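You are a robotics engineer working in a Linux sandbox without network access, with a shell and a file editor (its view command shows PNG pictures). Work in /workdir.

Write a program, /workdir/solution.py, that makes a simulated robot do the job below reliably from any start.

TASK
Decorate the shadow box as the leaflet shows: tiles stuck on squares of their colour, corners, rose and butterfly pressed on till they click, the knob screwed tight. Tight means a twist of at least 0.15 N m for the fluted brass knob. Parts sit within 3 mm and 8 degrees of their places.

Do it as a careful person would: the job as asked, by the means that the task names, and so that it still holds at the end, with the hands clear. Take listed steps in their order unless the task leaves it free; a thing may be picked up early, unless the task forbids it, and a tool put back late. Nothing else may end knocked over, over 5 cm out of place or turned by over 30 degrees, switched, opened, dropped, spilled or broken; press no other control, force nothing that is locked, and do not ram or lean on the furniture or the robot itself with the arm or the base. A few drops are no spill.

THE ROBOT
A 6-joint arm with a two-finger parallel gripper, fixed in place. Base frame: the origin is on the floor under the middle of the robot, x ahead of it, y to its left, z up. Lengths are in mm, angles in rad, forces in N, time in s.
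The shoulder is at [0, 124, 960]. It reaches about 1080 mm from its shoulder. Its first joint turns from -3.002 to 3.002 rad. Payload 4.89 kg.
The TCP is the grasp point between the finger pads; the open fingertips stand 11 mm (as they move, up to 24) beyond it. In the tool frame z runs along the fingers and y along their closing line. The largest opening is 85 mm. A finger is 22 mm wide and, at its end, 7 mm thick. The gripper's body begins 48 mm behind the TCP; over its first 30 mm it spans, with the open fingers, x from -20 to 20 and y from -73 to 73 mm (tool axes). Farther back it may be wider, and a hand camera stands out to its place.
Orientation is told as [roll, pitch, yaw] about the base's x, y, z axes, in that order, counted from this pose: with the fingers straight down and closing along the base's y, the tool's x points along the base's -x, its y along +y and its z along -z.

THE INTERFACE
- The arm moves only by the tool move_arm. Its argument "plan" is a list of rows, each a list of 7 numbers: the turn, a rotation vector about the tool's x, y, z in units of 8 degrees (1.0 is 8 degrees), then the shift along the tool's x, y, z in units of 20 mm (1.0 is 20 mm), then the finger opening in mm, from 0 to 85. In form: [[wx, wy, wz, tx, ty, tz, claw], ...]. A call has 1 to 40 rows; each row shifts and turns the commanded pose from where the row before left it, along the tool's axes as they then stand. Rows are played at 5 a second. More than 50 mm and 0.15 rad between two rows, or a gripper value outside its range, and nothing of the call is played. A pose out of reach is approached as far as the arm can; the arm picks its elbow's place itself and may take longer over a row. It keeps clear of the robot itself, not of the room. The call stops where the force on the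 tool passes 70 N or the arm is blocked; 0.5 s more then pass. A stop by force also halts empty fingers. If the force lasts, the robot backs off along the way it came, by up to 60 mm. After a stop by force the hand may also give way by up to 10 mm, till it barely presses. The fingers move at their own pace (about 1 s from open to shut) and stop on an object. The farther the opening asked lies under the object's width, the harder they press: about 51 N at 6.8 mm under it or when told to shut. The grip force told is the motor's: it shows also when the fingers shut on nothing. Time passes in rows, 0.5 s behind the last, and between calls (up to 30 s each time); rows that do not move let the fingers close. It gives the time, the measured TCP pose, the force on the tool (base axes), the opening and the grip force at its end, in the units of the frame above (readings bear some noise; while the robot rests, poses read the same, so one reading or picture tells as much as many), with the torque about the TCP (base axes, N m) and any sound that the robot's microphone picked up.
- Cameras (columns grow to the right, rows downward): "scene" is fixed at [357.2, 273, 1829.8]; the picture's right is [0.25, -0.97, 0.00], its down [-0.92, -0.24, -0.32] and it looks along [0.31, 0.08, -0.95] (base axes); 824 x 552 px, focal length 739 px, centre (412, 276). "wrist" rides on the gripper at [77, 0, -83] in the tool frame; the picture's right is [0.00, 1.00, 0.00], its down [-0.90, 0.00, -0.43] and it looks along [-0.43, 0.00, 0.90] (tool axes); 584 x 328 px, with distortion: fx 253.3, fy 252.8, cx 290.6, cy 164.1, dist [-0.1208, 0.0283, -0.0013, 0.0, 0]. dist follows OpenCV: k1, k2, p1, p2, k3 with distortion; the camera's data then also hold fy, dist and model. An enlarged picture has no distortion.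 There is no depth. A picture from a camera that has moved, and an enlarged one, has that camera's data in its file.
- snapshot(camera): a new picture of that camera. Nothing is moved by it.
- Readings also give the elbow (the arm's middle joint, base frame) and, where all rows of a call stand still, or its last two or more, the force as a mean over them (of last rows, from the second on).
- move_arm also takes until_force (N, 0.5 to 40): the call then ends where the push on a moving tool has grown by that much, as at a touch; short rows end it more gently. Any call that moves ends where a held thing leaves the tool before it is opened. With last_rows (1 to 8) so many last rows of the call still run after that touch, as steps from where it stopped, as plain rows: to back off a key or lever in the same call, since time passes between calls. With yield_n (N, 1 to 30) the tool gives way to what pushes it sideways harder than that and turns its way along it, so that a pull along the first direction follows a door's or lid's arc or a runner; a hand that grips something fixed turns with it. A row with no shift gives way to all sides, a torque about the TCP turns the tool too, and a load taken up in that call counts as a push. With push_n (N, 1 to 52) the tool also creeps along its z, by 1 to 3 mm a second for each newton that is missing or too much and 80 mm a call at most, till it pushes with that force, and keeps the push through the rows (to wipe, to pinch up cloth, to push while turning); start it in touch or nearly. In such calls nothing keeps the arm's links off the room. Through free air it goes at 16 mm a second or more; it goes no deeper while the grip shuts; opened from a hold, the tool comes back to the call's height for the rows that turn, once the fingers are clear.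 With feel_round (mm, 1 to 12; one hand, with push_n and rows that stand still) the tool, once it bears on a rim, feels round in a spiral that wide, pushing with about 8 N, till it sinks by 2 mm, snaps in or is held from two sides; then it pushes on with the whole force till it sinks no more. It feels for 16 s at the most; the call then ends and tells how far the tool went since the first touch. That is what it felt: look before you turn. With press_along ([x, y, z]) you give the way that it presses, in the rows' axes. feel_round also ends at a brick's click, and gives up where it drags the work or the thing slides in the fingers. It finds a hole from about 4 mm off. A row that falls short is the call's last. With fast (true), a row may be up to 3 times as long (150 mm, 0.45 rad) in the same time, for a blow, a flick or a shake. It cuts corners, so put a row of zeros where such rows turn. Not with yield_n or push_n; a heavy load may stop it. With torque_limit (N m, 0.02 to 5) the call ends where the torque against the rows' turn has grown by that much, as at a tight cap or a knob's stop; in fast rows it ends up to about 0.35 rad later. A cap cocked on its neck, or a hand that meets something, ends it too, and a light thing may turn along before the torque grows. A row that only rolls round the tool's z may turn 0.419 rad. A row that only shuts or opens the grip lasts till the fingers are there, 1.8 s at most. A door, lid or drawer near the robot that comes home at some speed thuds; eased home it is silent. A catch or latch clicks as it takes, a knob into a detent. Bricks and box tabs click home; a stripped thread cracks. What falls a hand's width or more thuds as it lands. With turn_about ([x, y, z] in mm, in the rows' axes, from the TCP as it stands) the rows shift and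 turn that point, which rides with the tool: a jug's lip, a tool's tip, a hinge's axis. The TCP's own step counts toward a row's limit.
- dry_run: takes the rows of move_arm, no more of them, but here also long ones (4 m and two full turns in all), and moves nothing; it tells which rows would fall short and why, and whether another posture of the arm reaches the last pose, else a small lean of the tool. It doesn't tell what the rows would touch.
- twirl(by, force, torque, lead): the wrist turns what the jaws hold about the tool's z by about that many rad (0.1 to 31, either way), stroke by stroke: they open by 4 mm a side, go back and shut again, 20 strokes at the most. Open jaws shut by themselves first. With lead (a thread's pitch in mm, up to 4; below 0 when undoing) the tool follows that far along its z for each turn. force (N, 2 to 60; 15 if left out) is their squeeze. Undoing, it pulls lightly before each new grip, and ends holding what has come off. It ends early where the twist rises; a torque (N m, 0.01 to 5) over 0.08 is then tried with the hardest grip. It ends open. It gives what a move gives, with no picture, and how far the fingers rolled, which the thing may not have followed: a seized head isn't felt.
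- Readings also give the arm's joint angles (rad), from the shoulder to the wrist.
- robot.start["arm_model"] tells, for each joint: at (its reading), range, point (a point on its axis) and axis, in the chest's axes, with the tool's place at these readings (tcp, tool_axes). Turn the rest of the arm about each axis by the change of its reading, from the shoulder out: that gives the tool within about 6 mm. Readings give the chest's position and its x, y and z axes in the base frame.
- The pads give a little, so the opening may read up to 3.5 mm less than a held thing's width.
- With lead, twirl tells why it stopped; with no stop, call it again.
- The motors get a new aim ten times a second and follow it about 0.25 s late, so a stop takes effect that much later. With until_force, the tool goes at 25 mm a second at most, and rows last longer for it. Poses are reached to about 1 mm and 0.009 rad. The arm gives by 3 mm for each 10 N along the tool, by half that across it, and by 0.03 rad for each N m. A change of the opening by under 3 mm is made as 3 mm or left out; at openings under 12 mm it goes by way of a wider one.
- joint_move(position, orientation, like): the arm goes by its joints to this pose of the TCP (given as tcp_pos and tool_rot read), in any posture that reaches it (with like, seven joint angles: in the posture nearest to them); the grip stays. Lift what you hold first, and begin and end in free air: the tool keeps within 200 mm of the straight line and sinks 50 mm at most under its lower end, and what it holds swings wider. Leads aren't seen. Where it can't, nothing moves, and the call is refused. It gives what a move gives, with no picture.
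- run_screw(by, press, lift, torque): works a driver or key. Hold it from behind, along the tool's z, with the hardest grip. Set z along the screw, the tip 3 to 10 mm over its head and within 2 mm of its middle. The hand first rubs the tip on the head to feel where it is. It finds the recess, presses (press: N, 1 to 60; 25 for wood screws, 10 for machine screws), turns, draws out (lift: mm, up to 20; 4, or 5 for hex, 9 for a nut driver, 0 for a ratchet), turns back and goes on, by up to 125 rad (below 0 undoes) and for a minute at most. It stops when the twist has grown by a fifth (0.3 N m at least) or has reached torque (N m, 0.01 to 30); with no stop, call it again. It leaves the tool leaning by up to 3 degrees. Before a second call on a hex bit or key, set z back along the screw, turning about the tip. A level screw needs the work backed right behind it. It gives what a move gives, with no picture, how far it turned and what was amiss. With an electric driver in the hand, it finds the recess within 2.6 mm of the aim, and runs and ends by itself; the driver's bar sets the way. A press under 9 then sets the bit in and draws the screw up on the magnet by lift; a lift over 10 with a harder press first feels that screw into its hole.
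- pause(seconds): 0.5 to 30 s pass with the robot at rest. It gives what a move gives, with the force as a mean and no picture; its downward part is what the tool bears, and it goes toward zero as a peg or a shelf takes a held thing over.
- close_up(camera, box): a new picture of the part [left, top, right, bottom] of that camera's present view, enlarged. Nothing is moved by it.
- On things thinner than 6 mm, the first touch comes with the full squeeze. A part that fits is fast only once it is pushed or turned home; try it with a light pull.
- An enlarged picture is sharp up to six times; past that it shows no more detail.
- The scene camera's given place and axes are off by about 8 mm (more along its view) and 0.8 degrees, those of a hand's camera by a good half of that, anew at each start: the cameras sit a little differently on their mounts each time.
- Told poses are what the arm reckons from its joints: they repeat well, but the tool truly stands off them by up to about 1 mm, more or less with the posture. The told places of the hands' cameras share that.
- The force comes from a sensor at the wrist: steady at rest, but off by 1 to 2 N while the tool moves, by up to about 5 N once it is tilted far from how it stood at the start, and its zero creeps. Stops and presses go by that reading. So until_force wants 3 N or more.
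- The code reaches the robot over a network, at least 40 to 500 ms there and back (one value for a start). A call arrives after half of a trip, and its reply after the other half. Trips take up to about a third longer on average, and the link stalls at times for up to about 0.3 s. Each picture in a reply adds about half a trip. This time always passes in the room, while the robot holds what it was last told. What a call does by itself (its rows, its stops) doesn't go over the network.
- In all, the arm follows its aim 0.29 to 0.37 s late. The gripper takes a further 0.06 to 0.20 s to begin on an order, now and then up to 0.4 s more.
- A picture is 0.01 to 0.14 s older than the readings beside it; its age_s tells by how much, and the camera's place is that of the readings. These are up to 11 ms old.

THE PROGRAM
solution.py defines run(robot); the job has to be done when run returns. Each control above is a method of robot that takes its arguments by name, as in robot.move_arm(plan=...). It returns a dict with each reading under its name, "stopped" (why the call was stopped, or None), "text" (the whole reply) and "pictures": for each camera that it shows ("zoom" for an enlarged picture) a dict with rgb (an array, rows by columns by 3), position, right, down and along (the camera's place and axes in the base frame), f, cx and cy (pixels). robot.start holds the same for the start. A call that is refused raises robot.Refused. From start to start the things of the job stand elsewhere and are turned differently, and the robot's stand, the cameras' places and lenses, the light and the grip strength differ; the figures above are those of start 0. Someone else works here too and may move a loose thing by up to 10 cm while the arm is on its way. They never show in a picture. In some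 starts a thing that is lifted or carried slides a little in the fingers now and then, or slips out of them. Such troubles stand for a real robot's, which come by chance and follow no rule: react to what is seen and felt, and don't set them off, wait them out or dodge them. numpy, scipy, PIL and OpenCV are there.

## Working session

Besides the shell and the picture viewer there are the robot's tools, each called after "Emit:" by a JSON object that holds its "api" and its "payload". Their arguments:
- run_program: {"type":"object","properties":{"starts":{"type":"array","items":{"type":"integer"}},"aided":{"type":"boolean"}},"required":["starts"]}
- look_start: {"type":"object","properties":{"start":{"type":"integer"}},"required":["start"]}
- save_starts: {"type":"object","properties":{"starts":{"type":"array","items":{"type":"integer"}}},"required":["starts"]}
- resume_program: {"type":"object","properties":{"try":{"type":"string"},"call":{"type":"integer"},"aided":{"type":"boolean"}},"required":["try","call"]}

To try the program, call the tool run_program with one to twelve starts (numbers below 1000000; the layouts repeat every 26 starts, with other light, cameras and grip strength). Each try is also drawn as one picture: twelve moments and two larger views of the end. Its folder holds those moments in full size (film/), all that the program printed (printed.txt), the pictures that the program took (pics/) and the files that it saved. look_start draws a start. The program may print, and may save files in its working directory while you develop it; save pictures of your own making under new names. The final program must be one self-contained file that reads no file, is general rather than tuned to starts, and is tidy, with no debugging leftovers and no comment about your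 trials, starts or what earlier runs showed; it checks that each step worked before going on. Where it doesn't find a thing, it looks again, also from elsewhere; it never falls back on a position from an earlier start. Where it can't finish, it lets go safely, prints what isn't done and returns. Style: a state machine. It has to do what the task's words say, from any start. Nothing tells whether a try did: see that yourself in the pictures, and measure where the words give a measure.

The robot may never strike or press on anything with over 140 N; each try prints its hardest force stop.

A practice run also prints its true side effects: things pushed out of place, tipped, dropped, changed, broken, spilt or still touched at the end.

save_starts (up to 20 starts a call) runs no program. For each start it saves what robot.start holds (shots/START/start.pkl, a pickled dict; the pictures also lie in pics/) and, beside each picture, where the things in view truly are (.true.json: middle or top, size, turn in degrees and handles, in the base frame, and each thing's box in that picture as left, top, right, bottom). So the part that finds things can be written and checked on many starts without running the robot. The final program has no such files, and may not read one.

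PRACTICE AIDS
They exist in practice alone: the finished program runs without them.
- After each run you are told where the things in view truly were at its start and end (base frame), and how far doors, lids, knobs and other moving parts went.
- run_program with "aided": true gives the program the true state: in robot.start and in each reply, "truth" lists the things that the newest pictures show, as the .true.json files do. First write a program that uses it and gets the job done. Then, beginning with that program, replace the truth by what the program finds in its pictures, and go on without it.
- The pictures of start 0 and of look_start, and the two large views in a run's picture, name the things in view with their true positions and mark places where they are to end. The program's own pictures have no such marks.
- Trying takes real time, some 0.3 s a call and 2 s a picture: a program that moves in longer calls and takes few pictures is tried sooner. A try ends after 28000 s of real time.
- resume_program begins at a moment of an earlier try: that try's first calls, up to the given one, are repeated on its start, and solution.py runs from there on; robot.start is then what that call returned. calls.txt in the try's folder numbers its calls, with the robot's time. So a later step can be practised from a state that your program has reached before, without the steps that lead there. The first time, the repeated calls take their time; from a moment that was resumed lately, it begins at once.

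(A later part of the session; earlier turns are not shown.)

View /workdir/tmp/m0.png

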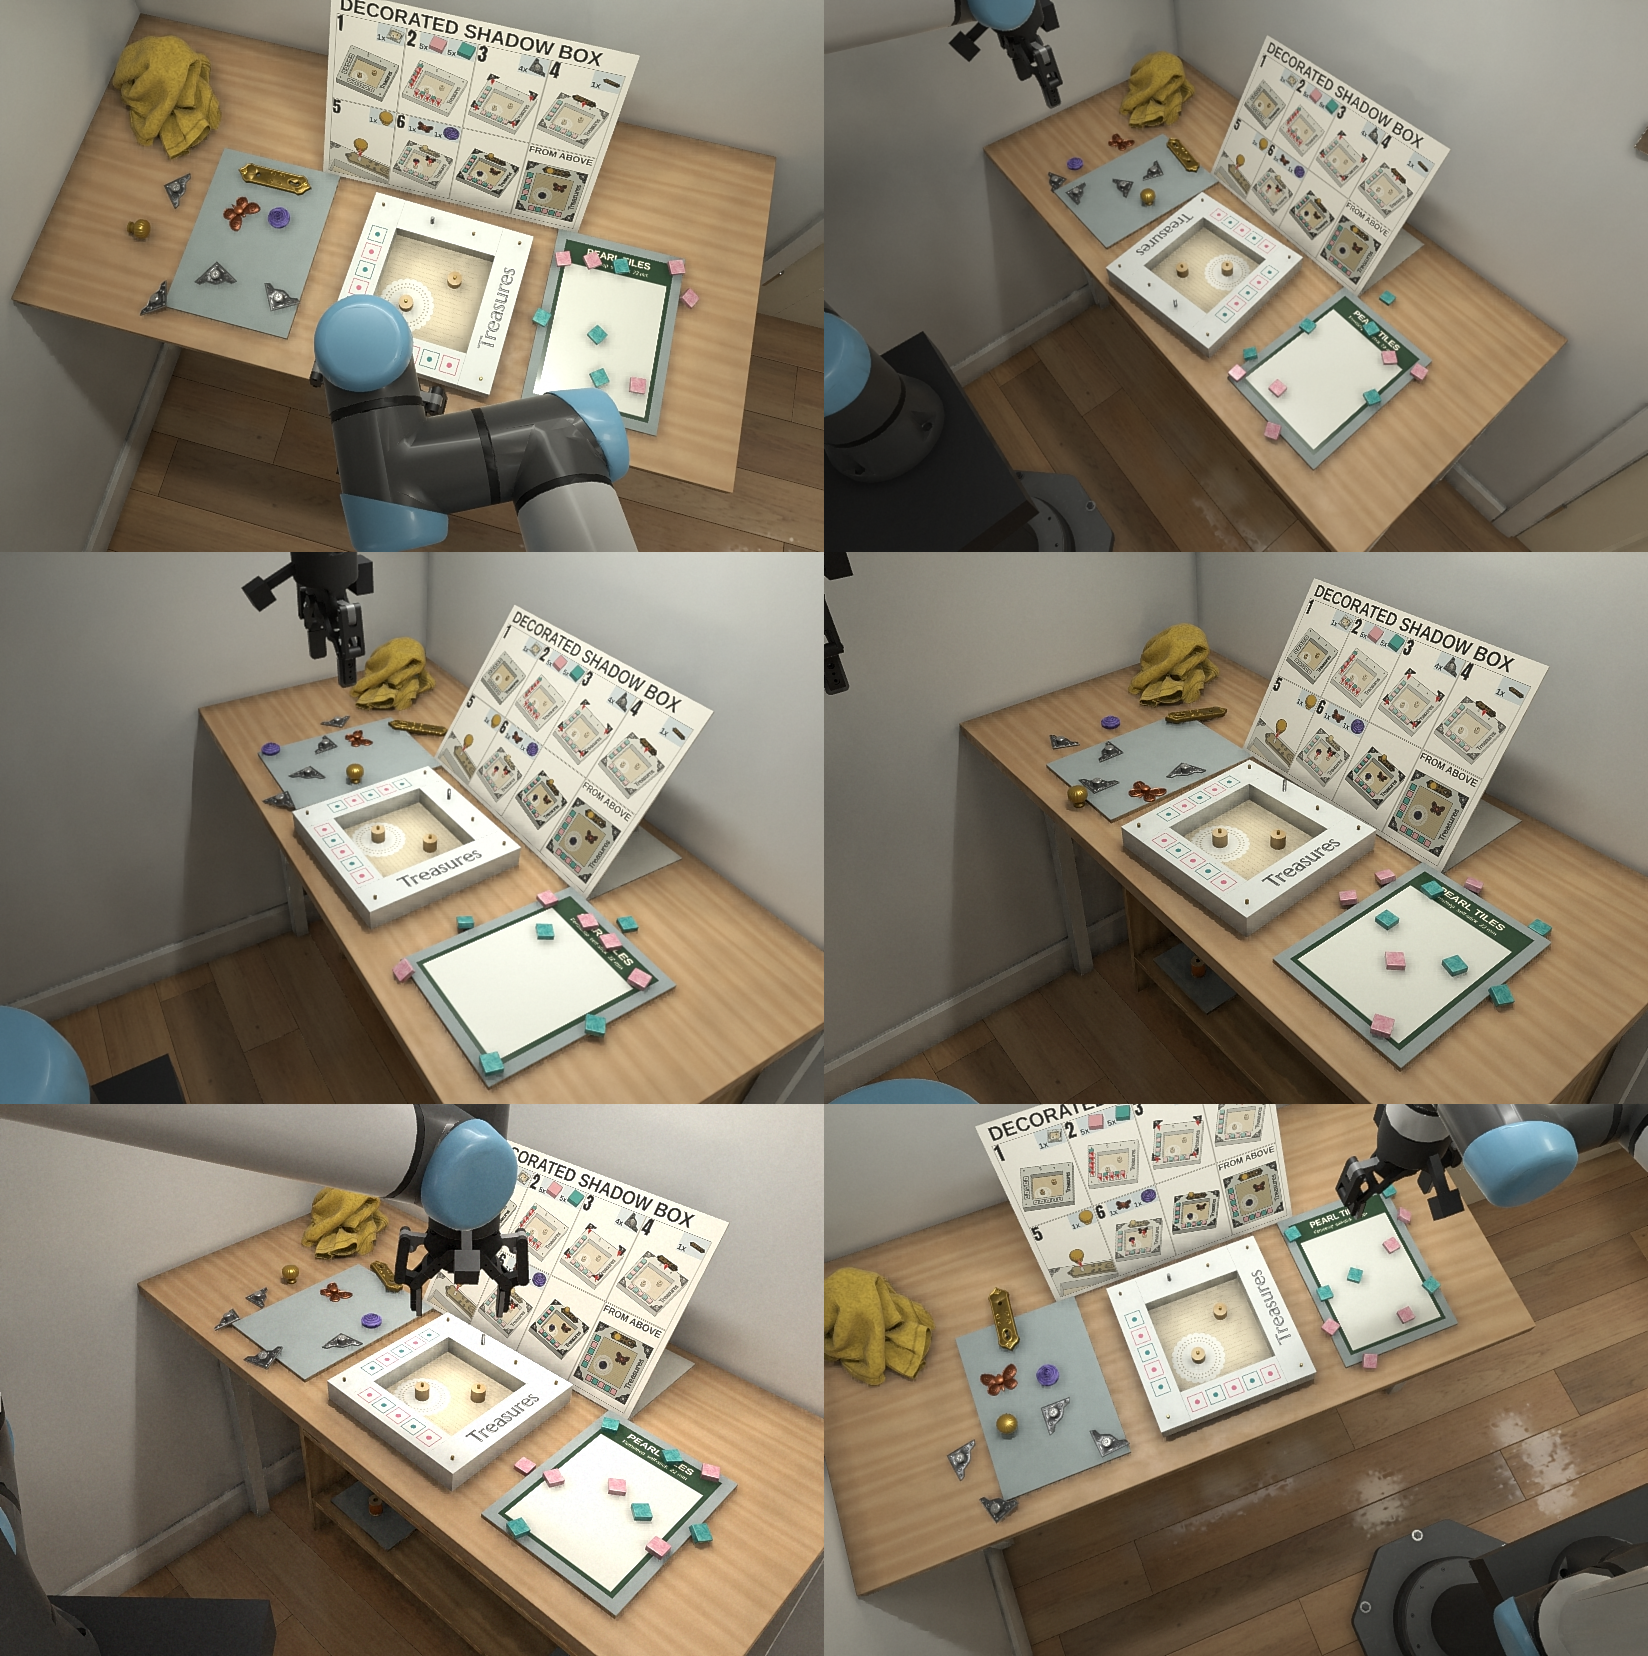

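View /workdir/tmp/m1.png

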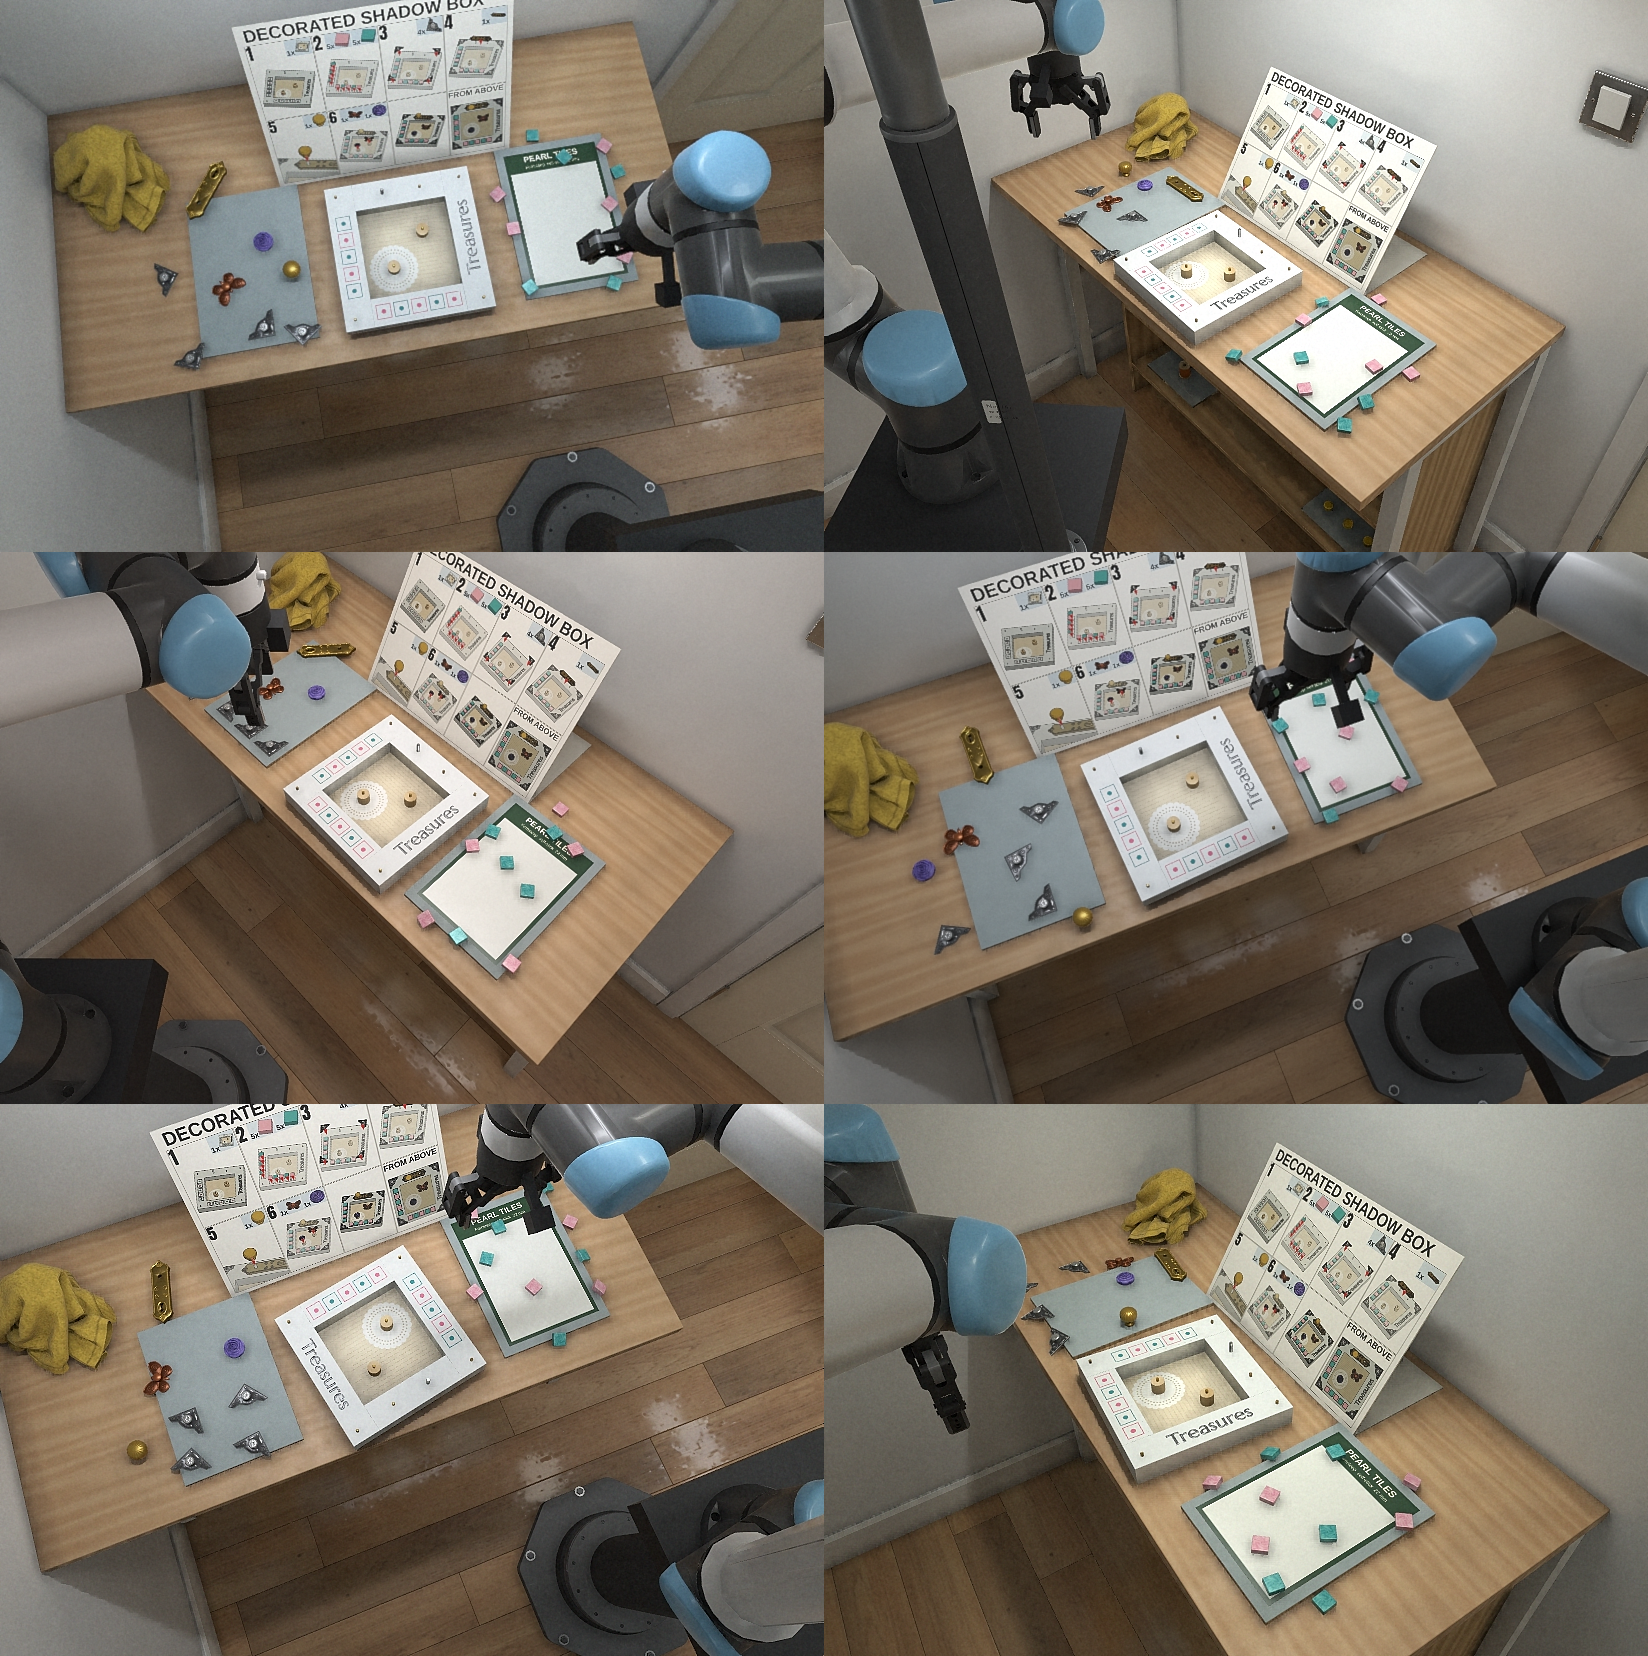

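View /workdir/tmp/m3.png

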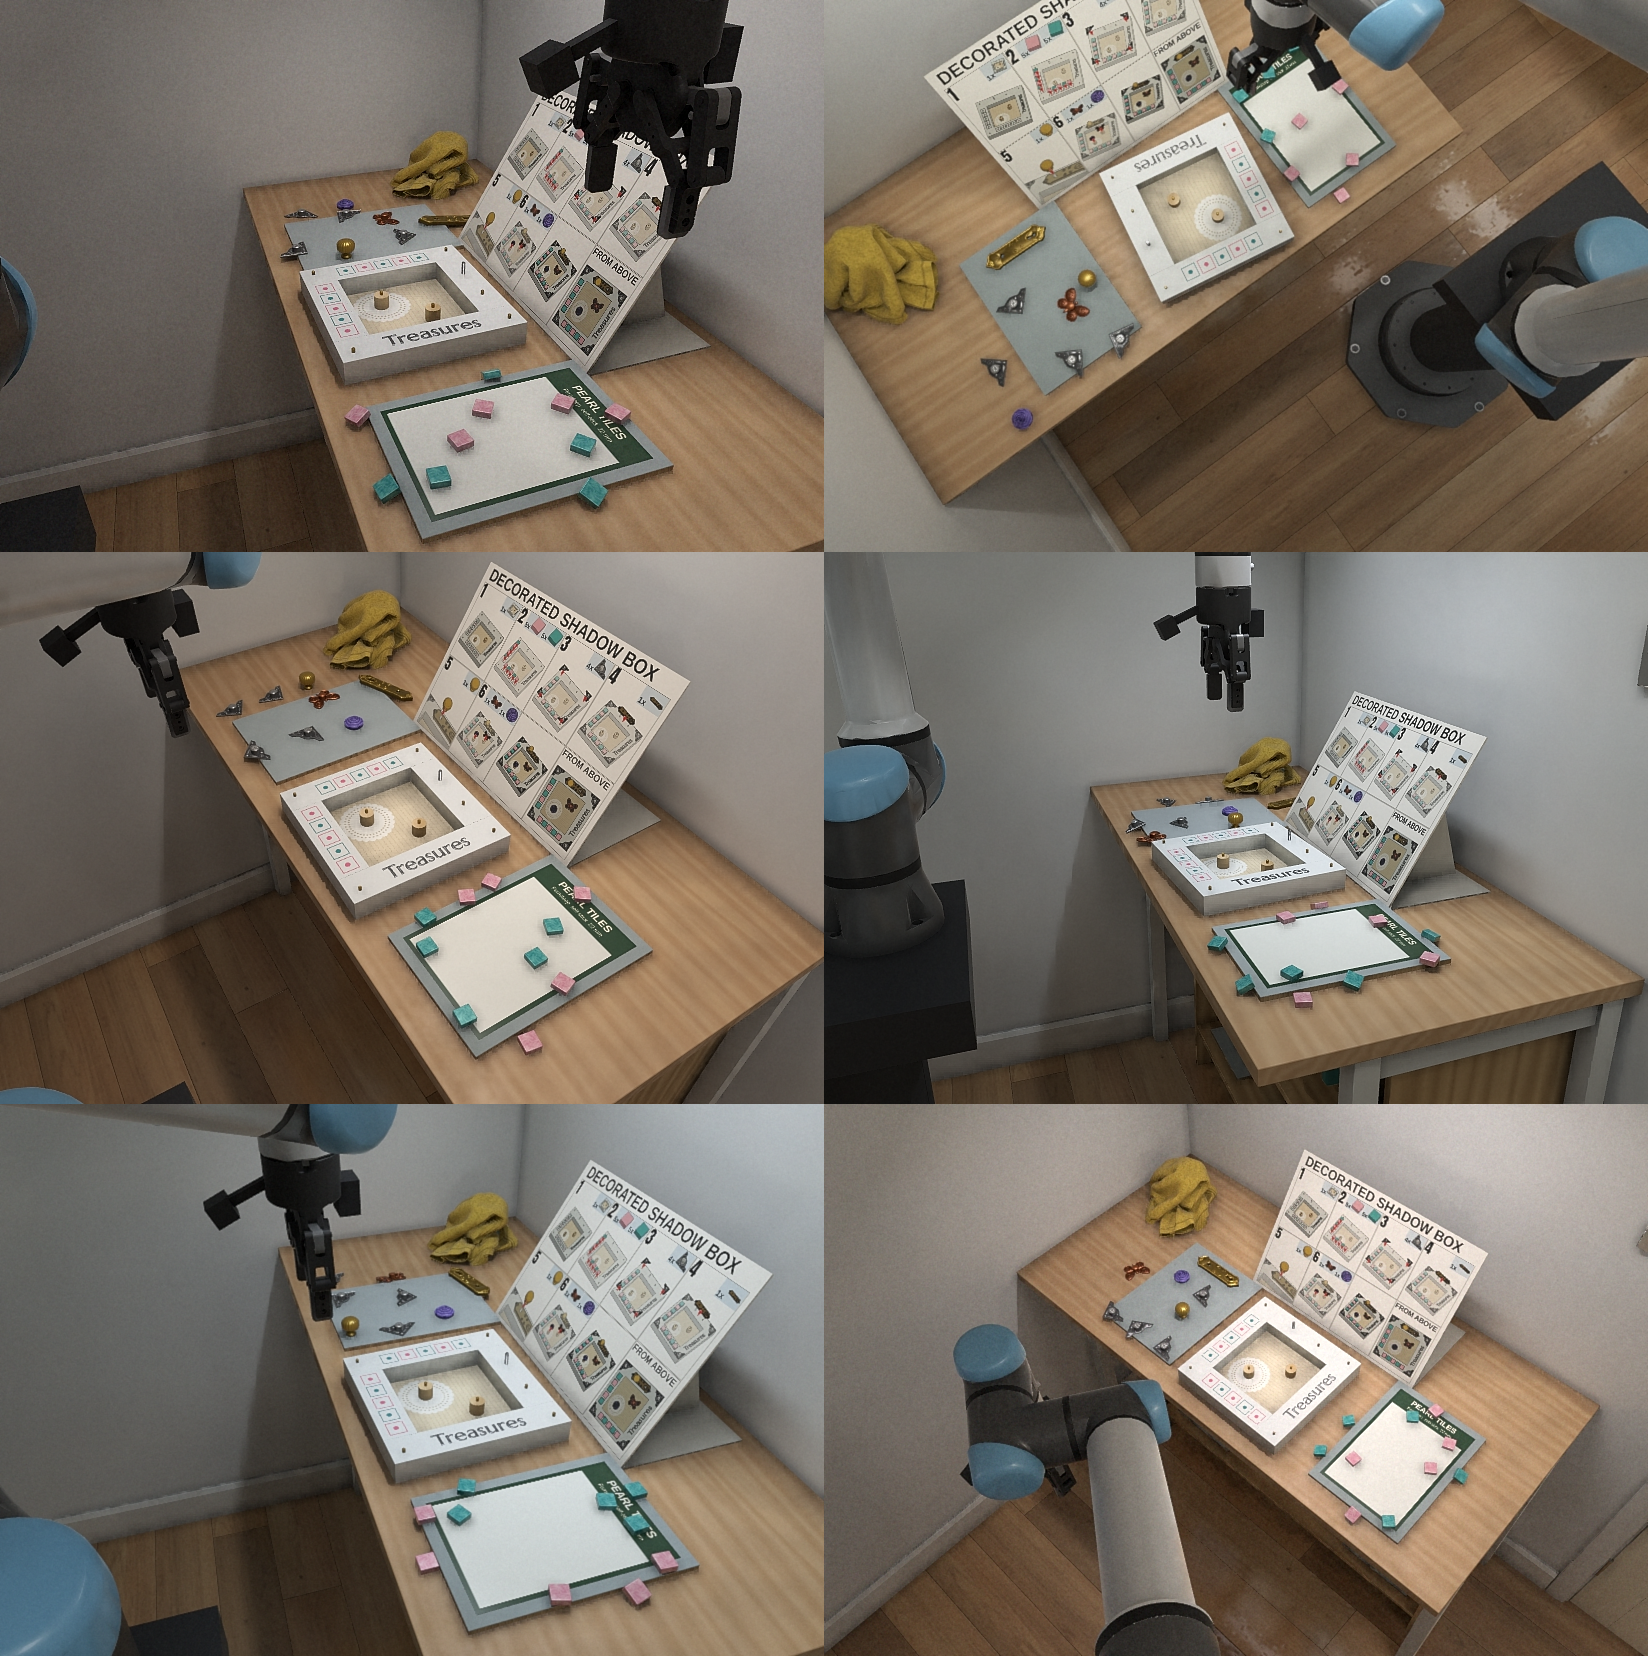

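```bash
cd /workdir; mkdir -p dev; cat > dev/base.py <<'EOF'
import pickle, json
import numpy as np, cv2
from scipy.spatial.transform import Rotation as Rot
R0=np.diag([-1.,1.,-1.])
def down(yaw,pitch=0,roll=0): return Rot.from_euler('xyz',[roll,pitch,yaw]).as_matrix()@R0
class Arm:
    def __init__(s,robot):
        s.r=robot; s.n=0; s.take(robot.start); s.claw=85; s.cp=s.p.copy(); s.cR=s.R.copy()
    def take(s,o):
        s.o=o; s.p=np.array(o['tcp_pos']); s.R=Rot.from_euler('xyz',o['tool_rot']).as_matrix()@R0; return o
    def rows(s,p,R,step=40,ang=0.14,claw=None):
        if claw is not None: s.claw=claw
        p=np.array(p,float)
        w=Rot.from_matrix(s.R.T@R).as_rotvec(); d=p-s.p
        n=int(max(1,np.ceil(np.linalg.norm(d)/step),np.ceil(np.linalg.norm(w)/ang)))
        out=[];Rc=s.R
        for i in range(n):
            out.append([*(w/n/np.radians(8)),*(Rc.T@d/n/20),s.claw]); Rc=Rc@Rot.from_rotvec(w/n).as_matrix()
        return [[float(x) for x in r] for r in out]
    def go(s,p,R=None,step=40,claw=None,**k):
        if R is None: R=s.R
        o=s.take(s.r.move_arm(plan=s.rows(p,R,step,claw=claw),**k))
        print('go',np.round(p,1),'->',np.round(s.p-p,2),np.round(Rot.from_matrix(s.R@R.T).as_rotvec(),4),o['stopped'],o['ft_force'],o['grip_width'],o['gripper_force'],list(o.get('pictures',{})))
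        return o
    def save(s,name,o):
        pickle.dump(dict(o,p=s.p,R=s.R),open(name+'.pkl','wb'))
EOF
cat dev/base.py > solution.py; cat >> solution.py <<'EOF'
def run(robot):
    a=Arm(robot)
    print(json.dumps(robot.start['truth']))
    for i,b in enumerate([[325,10,480,114],[470,40,640,154],[320,95,480,202],[455,130,615,237],[510,150,600,230],[550,230,690,300]]):
        o=robot.close_up(camera='scene',box=b); a.save(f'leaf{i}',o)
    print(o['text'],o.keys(),{k:(v if k!='rgb' else v.shape) for k,v in o['pictures']['zoom'].items()})
    o=a.go([640,339,900],down(0)); print(o['text'])
    o=robot.snapshot(camera='wrist'); a.save('w0',o); print(o['text'],o.keys()); print(json.dumps(o.get('truth')))
    o=robot.close_up(camera='wrist',box=[146,40,438,240]); a.save('w1',o)
    print(o['text'],o.keys(),{k:(v if k!='rgb' else v.shape) for k,v in o['pictures']['zoom'].items()})
    o=robot.close_up(camera='wrist',box=[0,0,584,328]); a.save('w2',o)
    print(o['text'],o.keys(),{k:(v if k!='rgb' else v.shape) for k,v in o['pictures']['zoom'].items()})
    o=a.go([690,660,900],down(0))
    o=robot.snapshot(camera='wrist'); a.save('w3',o); print(json.dumps(o.get('truth')))
    o=robot.close_up(camera='wrist',box=[146,40,438,240]); a.save('w4',o);  print(json.dumps(o.get('truth')))
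    o=robot.close_up(camera='scene',box=[330,185,540,400]); a.save('s5',o);  print(json.dumps(o.get('truth')))
EOF
```

```text
(no output)
```

Emit:
{"api": "run_program", "payload": {"starts": [0], "aided": true}}

```text
start 0: the program ran to its end; ended at 10 s after 14 calls; force stops 0; side effects: none; picture: runs/004_start0/film.png
truly, at the start (base frame, mm): gessoed shadow box middle [673.0, 339.0, 758.0], turned -92.0 degrees; teal pearl tile middle [536.0, 57.0, 734.0], turned -75.0 degrees; pink pearl tile middle [779.0, 154.0, 743.0], turned 111.0 degrees; teal pearl tile middle [611.0, 66.0, 743.0], turned 127.0 degrees; pink pearl tile middle [810.0, -17.0, 743.0], turned -69.0 degrees; teal pearl tile middle [790.0, 66.0, 743.0], turned -69.0 degrees; pink pearl tile middle [614.0, 10.0, 743.0], turned 95.0 degrees; teal pearl tile middle [679.0, 167.0, 743.0], turned 75.0 degrees; pink pearl tile middle [788.0, 110.0, 743.0], turned 36.0 degrees; teal pearl tile middle [674.0, 81.0, 743.0], turned 56.0 degrees; pink pearl tile middle [768.0, -45.0, 738.0], turned 151.0 degrees; filigree corner middle [615.0, 559.0, 744.0], turned -60.0 degrees; filigree corner middle [606.0, 664.0, 744.0], turned 151.0 degrees; filigree corner middle [741.0, 772.0, 736.0], turned -137.0 degrees; filigree corner middle [559.0, 753.0, 737.0], turned 26.0 degrees; brass keyhole trim middle [795.0, 630.0, 742.0], turned -90.0 degrees
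truly, at the end (base frame, mm): gessoed shadow box middle [673.0, 339.0, 758.0], turned -92.0 degrees; teal pearl tile middle [536.0, 57.0, 734.0], turned -75.0 degrees; pink pearl tile middle [779.0, 154.0, 743.0], turned 111.0 degrees; teal pearl tile middle [611.0, 66.0, 743.0], turned 127.0 degrees; pink pearl tile middle [810.0, -17.0, 743.0], turned -69.0 degrees; teal pearl tile middle [790.0, 66.0, 743.0], turned -69.0 degrees; pink pearl tile middle [614.0, 10.0, 743.0], turned 95.0 degrees; teal pearl tile middle [679.0, 167.0, 743.0], turned 75.0 degrees; pink pearl tile middle [788.0, 110.0, 743.0], turned 36.0 degrees; teal pearl tile middle [674.0, 81.0, 743.0], turned 56.0 degrees; pink pearl tile middle [768.0, -45.0, 738.0], turned 151.0 degrees; filigree corner middle [615.0, 559.0, 744.0], turned -60.0 degrees; filigree corner middle [606.0, 664.0, 744.0], turned 151.0 degrees; filigree corner middle [741.0, 772.0, 736.0], turned -137.0 degrees; filigree corner middle [559.0, 753.0, 737.0], turned 26.0 degrees; brass keyhole trim middle [795.0, 630.0, 742.0], turned -90.0 degrees
, "foot_top_z": [738.0, 746.0]}, {"name": "fluted brass knob", "centre": [657.0, 810.0, 744.0], "size": [30.0, 29.0, 31.0], "yaw": -175.0, "tilt": 87, "foot_top_z": [729.0, 760.0]}]
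[{"name": "gessoed shadow box", "centre": [673.0, 339.0, 758.0], "size": [254.0, 254.0, 56.0], "yaw": -92.0, "tilt": 0, "foot_top_z": [730.0, 786.0]}, {"name": "pink pearl tile", "centre": [779.0, 154.0, 743.0], "size": [22.0, 22.0, 9.0], "yaw": 111.0, "tilt": 0, "foot_top_z": [739.0, 748.0]}, {"name": "teal pearl tile", "centre": [611.0, 66.0, 743.0], "size": [22.0, 22.0, 9.0], "yaw": 127.0, "tilt": 0, "foot_top_z": [739.0, 748.0]}, {"name": "pink pearl tile", "centre": [810.0, -17.0, 743.0], "size": [22.0, 22.0, 9.0], "yaw": -69.0, "tilt": 0, "foot_top_z": [739.0, 748.0]}, {"name": "teal pearl tile", "centre": [790.0, 66.0, 743.0], "size": [22.0, 22.0, 9.0], "yaw": -69.0, "tilt": 0, "foot_top_z": [739.0, 748.0]}, {"name": "pink pearl tile", "centre": [614.0, 10.0, 743.0], "size": [22.0, 22.0, 9.0], "yaw": 95.0, "tilt": 0, "foot_top_z": [739.0, 748.0]}, {"name": "teal pearl tile", "centre": [679.0, 167.0, 743.0], "size": [22.0, 22.0, 9.0], "yaw": 75.0, "tilt": 0, "foot_top_z": [738.0, 747.0]}, {"name": "pink pearl tile", "centre": [788.0, 110.0, 743.0], "size": [22.0, 22.0, 9.0], "yaw": 36.0, "tilt": 0, "foot_top_z": [739.0, 748.0]}, {"name": "teal pearl tile", "centre": [674.0, 81.0, 743.0], "size": [22.0, 22.0, 9.0], "yaw": 56.0, "tilt": 0, "foot_top_z": [739.0, 748.0]}, {"name": "pink pearl tile", "centre": [768.0, -45.0, 738.0], "size": [22.0, 22.0, 9.0], "yaw": 151.0, "tilt": 16, "foot_top_z": [730.0, 747.0]}, {"name": "filigree corner", "centre": [615.0, 559.0, 744.0], "size": [46.0, 46.0, 12.0], "yaw": -60.0, "tilt": 0, "foot_top_z": [738.0, 750.0]}, {"name": "filigree corner", "centre": [606.0, 664.0, 744.0], "size": [46.0, 46.0, 12.0], "yaw": 151.0, "tilt": 0, "foot_top_z": [738.0, 750.0]}, {"name": "filigree corner", "centre": [741.0, 772.0, 736.0], "size": [46.0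, 46.0, 12.0], "yaw": -137.0, "tilt": 0, "foot_top_z": [730.0, 742.0]}, {"name": "filigree corner", "centre": [559.0, 753.0, 737.0], "size": [46.0, 46.0, 12.0], "yaw": 26.0, "tilt": 20, "foot_top_z": [720.0, 754.0]}, {"name": "brass keyhole trim", "centre": [795.0, 630.0, 742.0], "size": [124.0, 34.0, 8.0], "yaw": -90.0, "tilt": 0, "foot_top_z": [738.0, 746.0]}, {"name": "fluted brass knob", "centre": [657.0, 810.0, 744.0], "size": [30.0, 29.0, 31.0], "yaw": -175.0, "tilt": 87, "foot_top_z": [729.0, 760.0]}]
```

```bash
cd /workdir; ls -R runs/004_start0; cut -c1-600 runs/004_start0/printed.txt; cat runs/004_start0/calls.txt | cut -c1-300; grep -o '{"name": "[^"]*\(rose\|butterfly\|knob\)[^}]*}' runs/004_start0/printed.txt | sort | uniq
```

```text
runs/004_start0:
calls.txt
film
film.png
leaf0.pkl
leaf1.pkl
leaf2.pkl
leaf3.pkl
leaf4.pkl
leaf5.pkl
pics
printed.txt
s5.pkl
solution.py
w0.pkl
w1.pkl
w2.pkl
w3.pkl
w4.pkl

runs/004_start0/film:
00_0s.png
01_0s.png
02_0s.png
03_5s.png
04_5s.png
05_5s.png
06_5s.png
07_5s.png
08_5s.png
09_10s.png
10_10s.png
11_10s.png

runs/004_start0/pics:
000_scene.json
000_scene.png
000_wrist.json
000_wrist.png
001_zoom.json
001_zoom.png
002_zoom.json
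002_zoom.png
003_zoom.json
003_zoom.png
004_zoom.json
004_zoom.png
005_zoom.json
005_zoom.png
006_zoom.json
006_zoom.png
008_wrist.json
008_wrist.png
009_zoom.json
009_zoom.png
010_zoom.json
010_zoom.png
013_wrist.json
013_wrist.png
014_zoom.json
014_zoom.png
015_zoom.json
015_zoom.png
[{"name": "gessoed shadow box", "centre": [673.0, 339.0, 758.0], "size": [254.0, 254.0, 56.0], "yaw": -92.0, "tilt": 0, "foot_top_z": [730.0, 786.0]}, {"name": "teal pearl tile", "centre": [536.0, 57.0, 734.0], "size": [22.0, 22.0, 9.0], "yaw": -75.0, "tilt": 0, "foot_top_z": [730.0, 739.0]}, {"name": "pink pearl tile", "centre": [779.0, 154.0, 743.0], "size": [22.0, 22.0, 9.0], "yaw": 111.0, "tilt": 0, "foot_top_z": [739.0, 748.0]}, {"name": "teal pearl tile", "centre": [611.0, 66.0, 743.0], "size": [22.0, 22.0, 9.0], "yaw": 127.0, "tilt": 0, "foot_top_z": [739.0, 748.0]}, {"name": "pink pear
5.89 times; it has an f, cx and cy of its own dict_keys(['stopped', 'text', '5.89 times; it has an f, cx and cy of its own', 'truth', 'pictures']) {'position': array([ 357.2,  273. , 1829.8]), 'right': array([ 0.2512, -0.9679,  0.    ]), 'down': array([-0.9167, -0.2379, -0.3211]), 'along': array([ 0.3108,  0.0806, -0.9471]), 'f': 4349.8, 'cx': -812.2, 'cy': 340.7, 'age_s': 0.099, 'rgb': (552, 824, 3)}
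go [640 339 900] -> [ 0.4 -0.7  0.4] [-0.     0.004  0.002] None [-0.4, -0.5, 0.2] 85.3 0.1 []
clock: 4.2
tcp_pos: [640.4, 338.3, 900.4]
tool_rot: [0.0, 0.004, 0.002]
ft_force: [-0.4, -0.5, 0.2]
moment: [0.06, -0.07, 0.01]
grip_width: 85.3
gripper_force: 0.1
joint angles: [0.326, 0.525, 0.0, 1.536, 2.059, 1.569, 0.326]
elbow: [259.9, 74.9, 1327.9]
joints allow a turn about the tool's z of: [2.618, -3.316]
chest position: [-0.2, 0.1, 960.0]
chest axes: [[1.0, -0.0001, 0.0], [0.0001, 1.0, 0.0], [0.0, 0.0, 1.0]]
taken dict_keys(['stopped', 'text', 'taken', 'truth', 'pictures'])
[{"name": "gessoed shadow box", "centre": [673.0, 339.0, 758.0], "size": [254.0, 254.0, 56.0], "yaw": -92.0, "tilt": 0, "foot_top_z": [730.0, 786.0]}, {"name": "teal pearl tile", "centre": [536.0, 57.0, 734.0], "size": [22.0, 22.0, 9.0], "yaw": -75.0, "tilt": 0, "foot_top_z": [730.0, 739.0]}, {"name": "pink pearl tile", "centre": [779.0, 154.0, 743.0], "size": [22.0, 22.0, 9.0], "yaw": 111.0, "tilt": 0, "foot_top_z": [739.0, 748.0]}, {"name": "teal pearl tile", "centre": [611.0, 66.0, 743.0], "size": [22.0, 22.0, 9.0], "yaw": 127.0, "tilt": 0, "foot_top_z": [739.0, 748.0]}, {"name": "pink pear
1.53 times; it has an f, cx and cy of its own dict_keys(['stopped', 'text', '1.53 times; it has an f, cx and cy of its own', 'truth', 'pictures']) {'position': array([564.2, 338.7, 982.9]), 'right': array([-1.5e-03,  1.0e+00, -8.0e-04]), 'down': array([0.9029, 0.0017, 0.4297]), 'along': array([ 4.297e-01, -2.000e-04, -9.029e-01]), 'f': 388.5, 'cx': 289.4, 'cy': 203.9, 'age_s': 0.03, 'rgb': (327, 584, 3)}
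0.87 times; it has an f, cx and cy of its own dict_keys(['stopped', 'text', '0.87 times; it has an f, cx and cy of its own', 'truth', 'pictures']) {'position': array([564.1, 338.7, 982.9]), 'right': array([-1.5e-03,  1.0e+00, -7.0e-04]), 'down': array([0.903 , 0.0017, 0.4297]), 'along': array([ 4.297e-01, -1.000e-04, -9.030e-01]), 'f': 219.9, 'cx': 290.5, 'cy': 162.5, 'age_s': 0.018, 'rgb': (327, 584, 3)}
go [690 660 900] -> [-0.7 -5.3  0.4] [ 0.    -0.009  0.   ] None [-0.1, -0.4, 0.2] 85.3 0.1 []
[{"name": "gessoed shadow box", "centre": [673.0, 339.0, 758.0], "size": [254.0, 254.0, 56.0], "yaw": -92.0, "tilt": 0, "foot_top_z": [730.0, 786.0]}, {"name": "teal pearl tile", "centre": [536.0, 57.0, 734.0], "size": [22.0, 22.0, 9.0], "yaw": -75.0, "tilt": 0, "foot_top_z": [730.0, 739.0]}, {"name": "pink pearl tile", "centre": [779.0, 154.0, 743.0], "size": [22.0, 22.0, 9.0], "yaw": 111.0, "tilt": 0, "foot_top_z": [739.0, 748.0]}, {"name": "teal pearl tile", "centre": [611.0, 66.0, 743.0], "size": [22.0, 22.0, 9.0], "yaw": 127.0, "tilt": 0, "foot_top_z": [739.0, 748.0]}, {"name": "pink pear
[{"name": "gessoed shadow box", "centre": [673.0, 339.0, 758.0], "size": [254.0, 254.0, 56.0], "yaw": -92.0, "tilt": 0, "foot_top_z": [730.0, 786.0]}, {"name": "pink pearl tile", "centre": [779.0, 154.0, 743.0], "size": [22.0, 22.0, 9.0], "yaw": 111.0, "tilt": 0, "foot_top_z": [739.0, 748.0]}, {"name": "teal pearl tile", "centre": [611.0, 66.0, 743.0], "size": [22.0, 22.0, 9.0], "yaw": 127.0, "tilt": 0, "foot_top_z": [739.0, 748.0]}, {"name": "pink pearl tile", "centre": [810.0, -17.0, 743.0], "size": [22.0, 22.0, 9.0], "yaw": -69.0, "tilt": 0, "foot_top_z": [739.0, 748.0]}, {"name": "teal pea
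[{"name": "gessoed shadow box", "centre": [673.0, 339.0, 758.0], "size": [254.0, 254.0, 56.0], "yaw": -92.0, "tilt": 0, "foot_top_z": [730.0, 786.0]}, {"name": "pink pearl tile", "centre": [779.0, 154.0, 743.0], "size": [22.0, 22.0, 9.0], "yaw": 111.0, "tilt": 0, "foot_top_z": [739.0, 748.0]}, {"name": "teal pearl tile", "centre": [611.0, 66.0, 743.0], "size": [22.0, 22.0, 9.0], "yaw": 127.0, "tilt": 0, "foot_top_z": [739.0, 748.0]}, {"name": "pink pearl tile", "centre": [810.0, -17.0, 743.0], "size": [22.0, 22.0, 9.0], "yaw": -69.0, "tilt": 0, "foot_top_z": [739.0, 748.0]}, {"name": "teal pea
1 0.2 s close_up
2 0.5 s close_up
3 0.9 s close_up
4 1.3 s close_up
5 1.6 s close_up
6 2.1 s close_up
7 4.2 s move_arm
8 4.4 s snapshot
9 4.8 s close_up
10 5.2 s close_up
11 8.3 s move_arm
12 8.6 s snapshot
13 8.9 s close_up
14 9.4 s close_up
{"name": "fluted brass knob", "centre": [657.0, 810.0, 744.0], "size": [30.0, 29.0, 31.0], "yaw": -175.0, "tilt": 87, "foot_top_z": [729.0, 760.0]}
```

View /workdir/runs/004_start0/film.png

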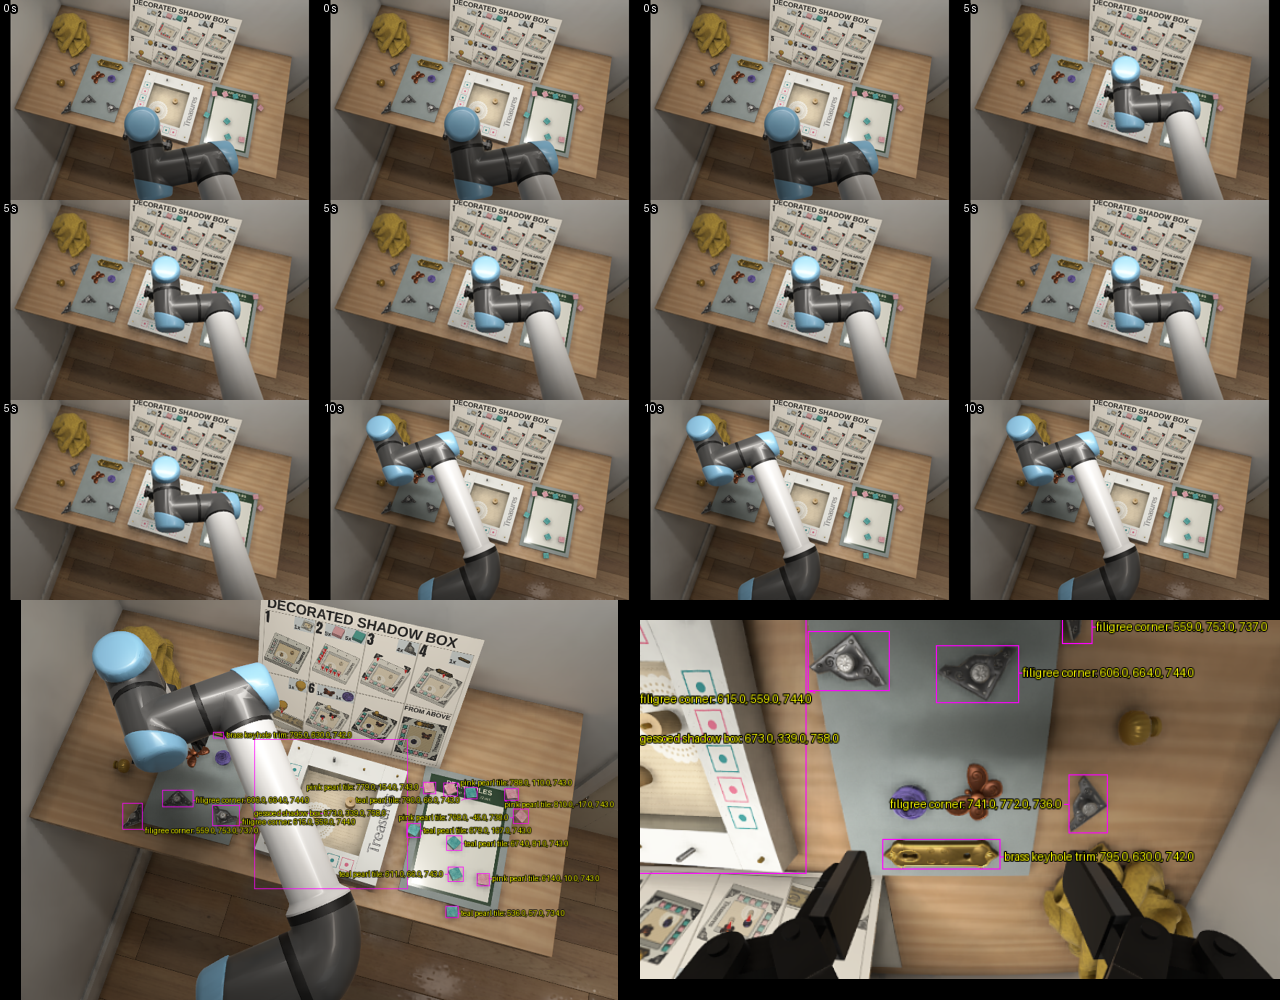

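```bash
cd /workdir; cat > dev/mont.py <<'EOF'
import sys,cv2,numpy as np,os
out=sys.argv[1]; cols=int(sys.argv[2]); W=int(sys.argv[3]); fs=sys.argv[4:]
ims=[]
for f in fs:
    i=cv2.imread(f); i=cv2.resize(i,(W,int(i.shape[0]*W/i.shape[1])),interpolation=cv2.INTER_AREA if W<i.shape[1] else cv2.INTER_CUBIC)
    cv2.putText(i,os.path.basename(f)[:-4],(3,12),0,0.45,(0,255,255),1); ims.append(i)
rows=[]
for k in range(0,len(ims),cols):
    r=ims[k:k+cols]; H=max(i.shape[0] for i in r)
    r=[np.pad(i,((0,H-i.shape[0]),(0,0),(0,0))) for i in r]
    while len(r)<cols: r.append(np.zeros_like(r[0]))
    rows.append(np.hstack(r))
cv2.imwrite(out,np.vstack(rows))
EOF
P=runs/004_start0/pics; python3 dev/mont.py tmp/a.png 2 824 $P/00[1-6]_zoom.png; python3 dev/mont.py tmp/b.png 2 824 $P/008_wrist.png $P/009_zoom.png $P/010_zoom.png $P/013_wrist.png $P/014_zoom.png $P/015_zoom.png; file $P/*zoom.png
```

```text
bash: file: command not found
```

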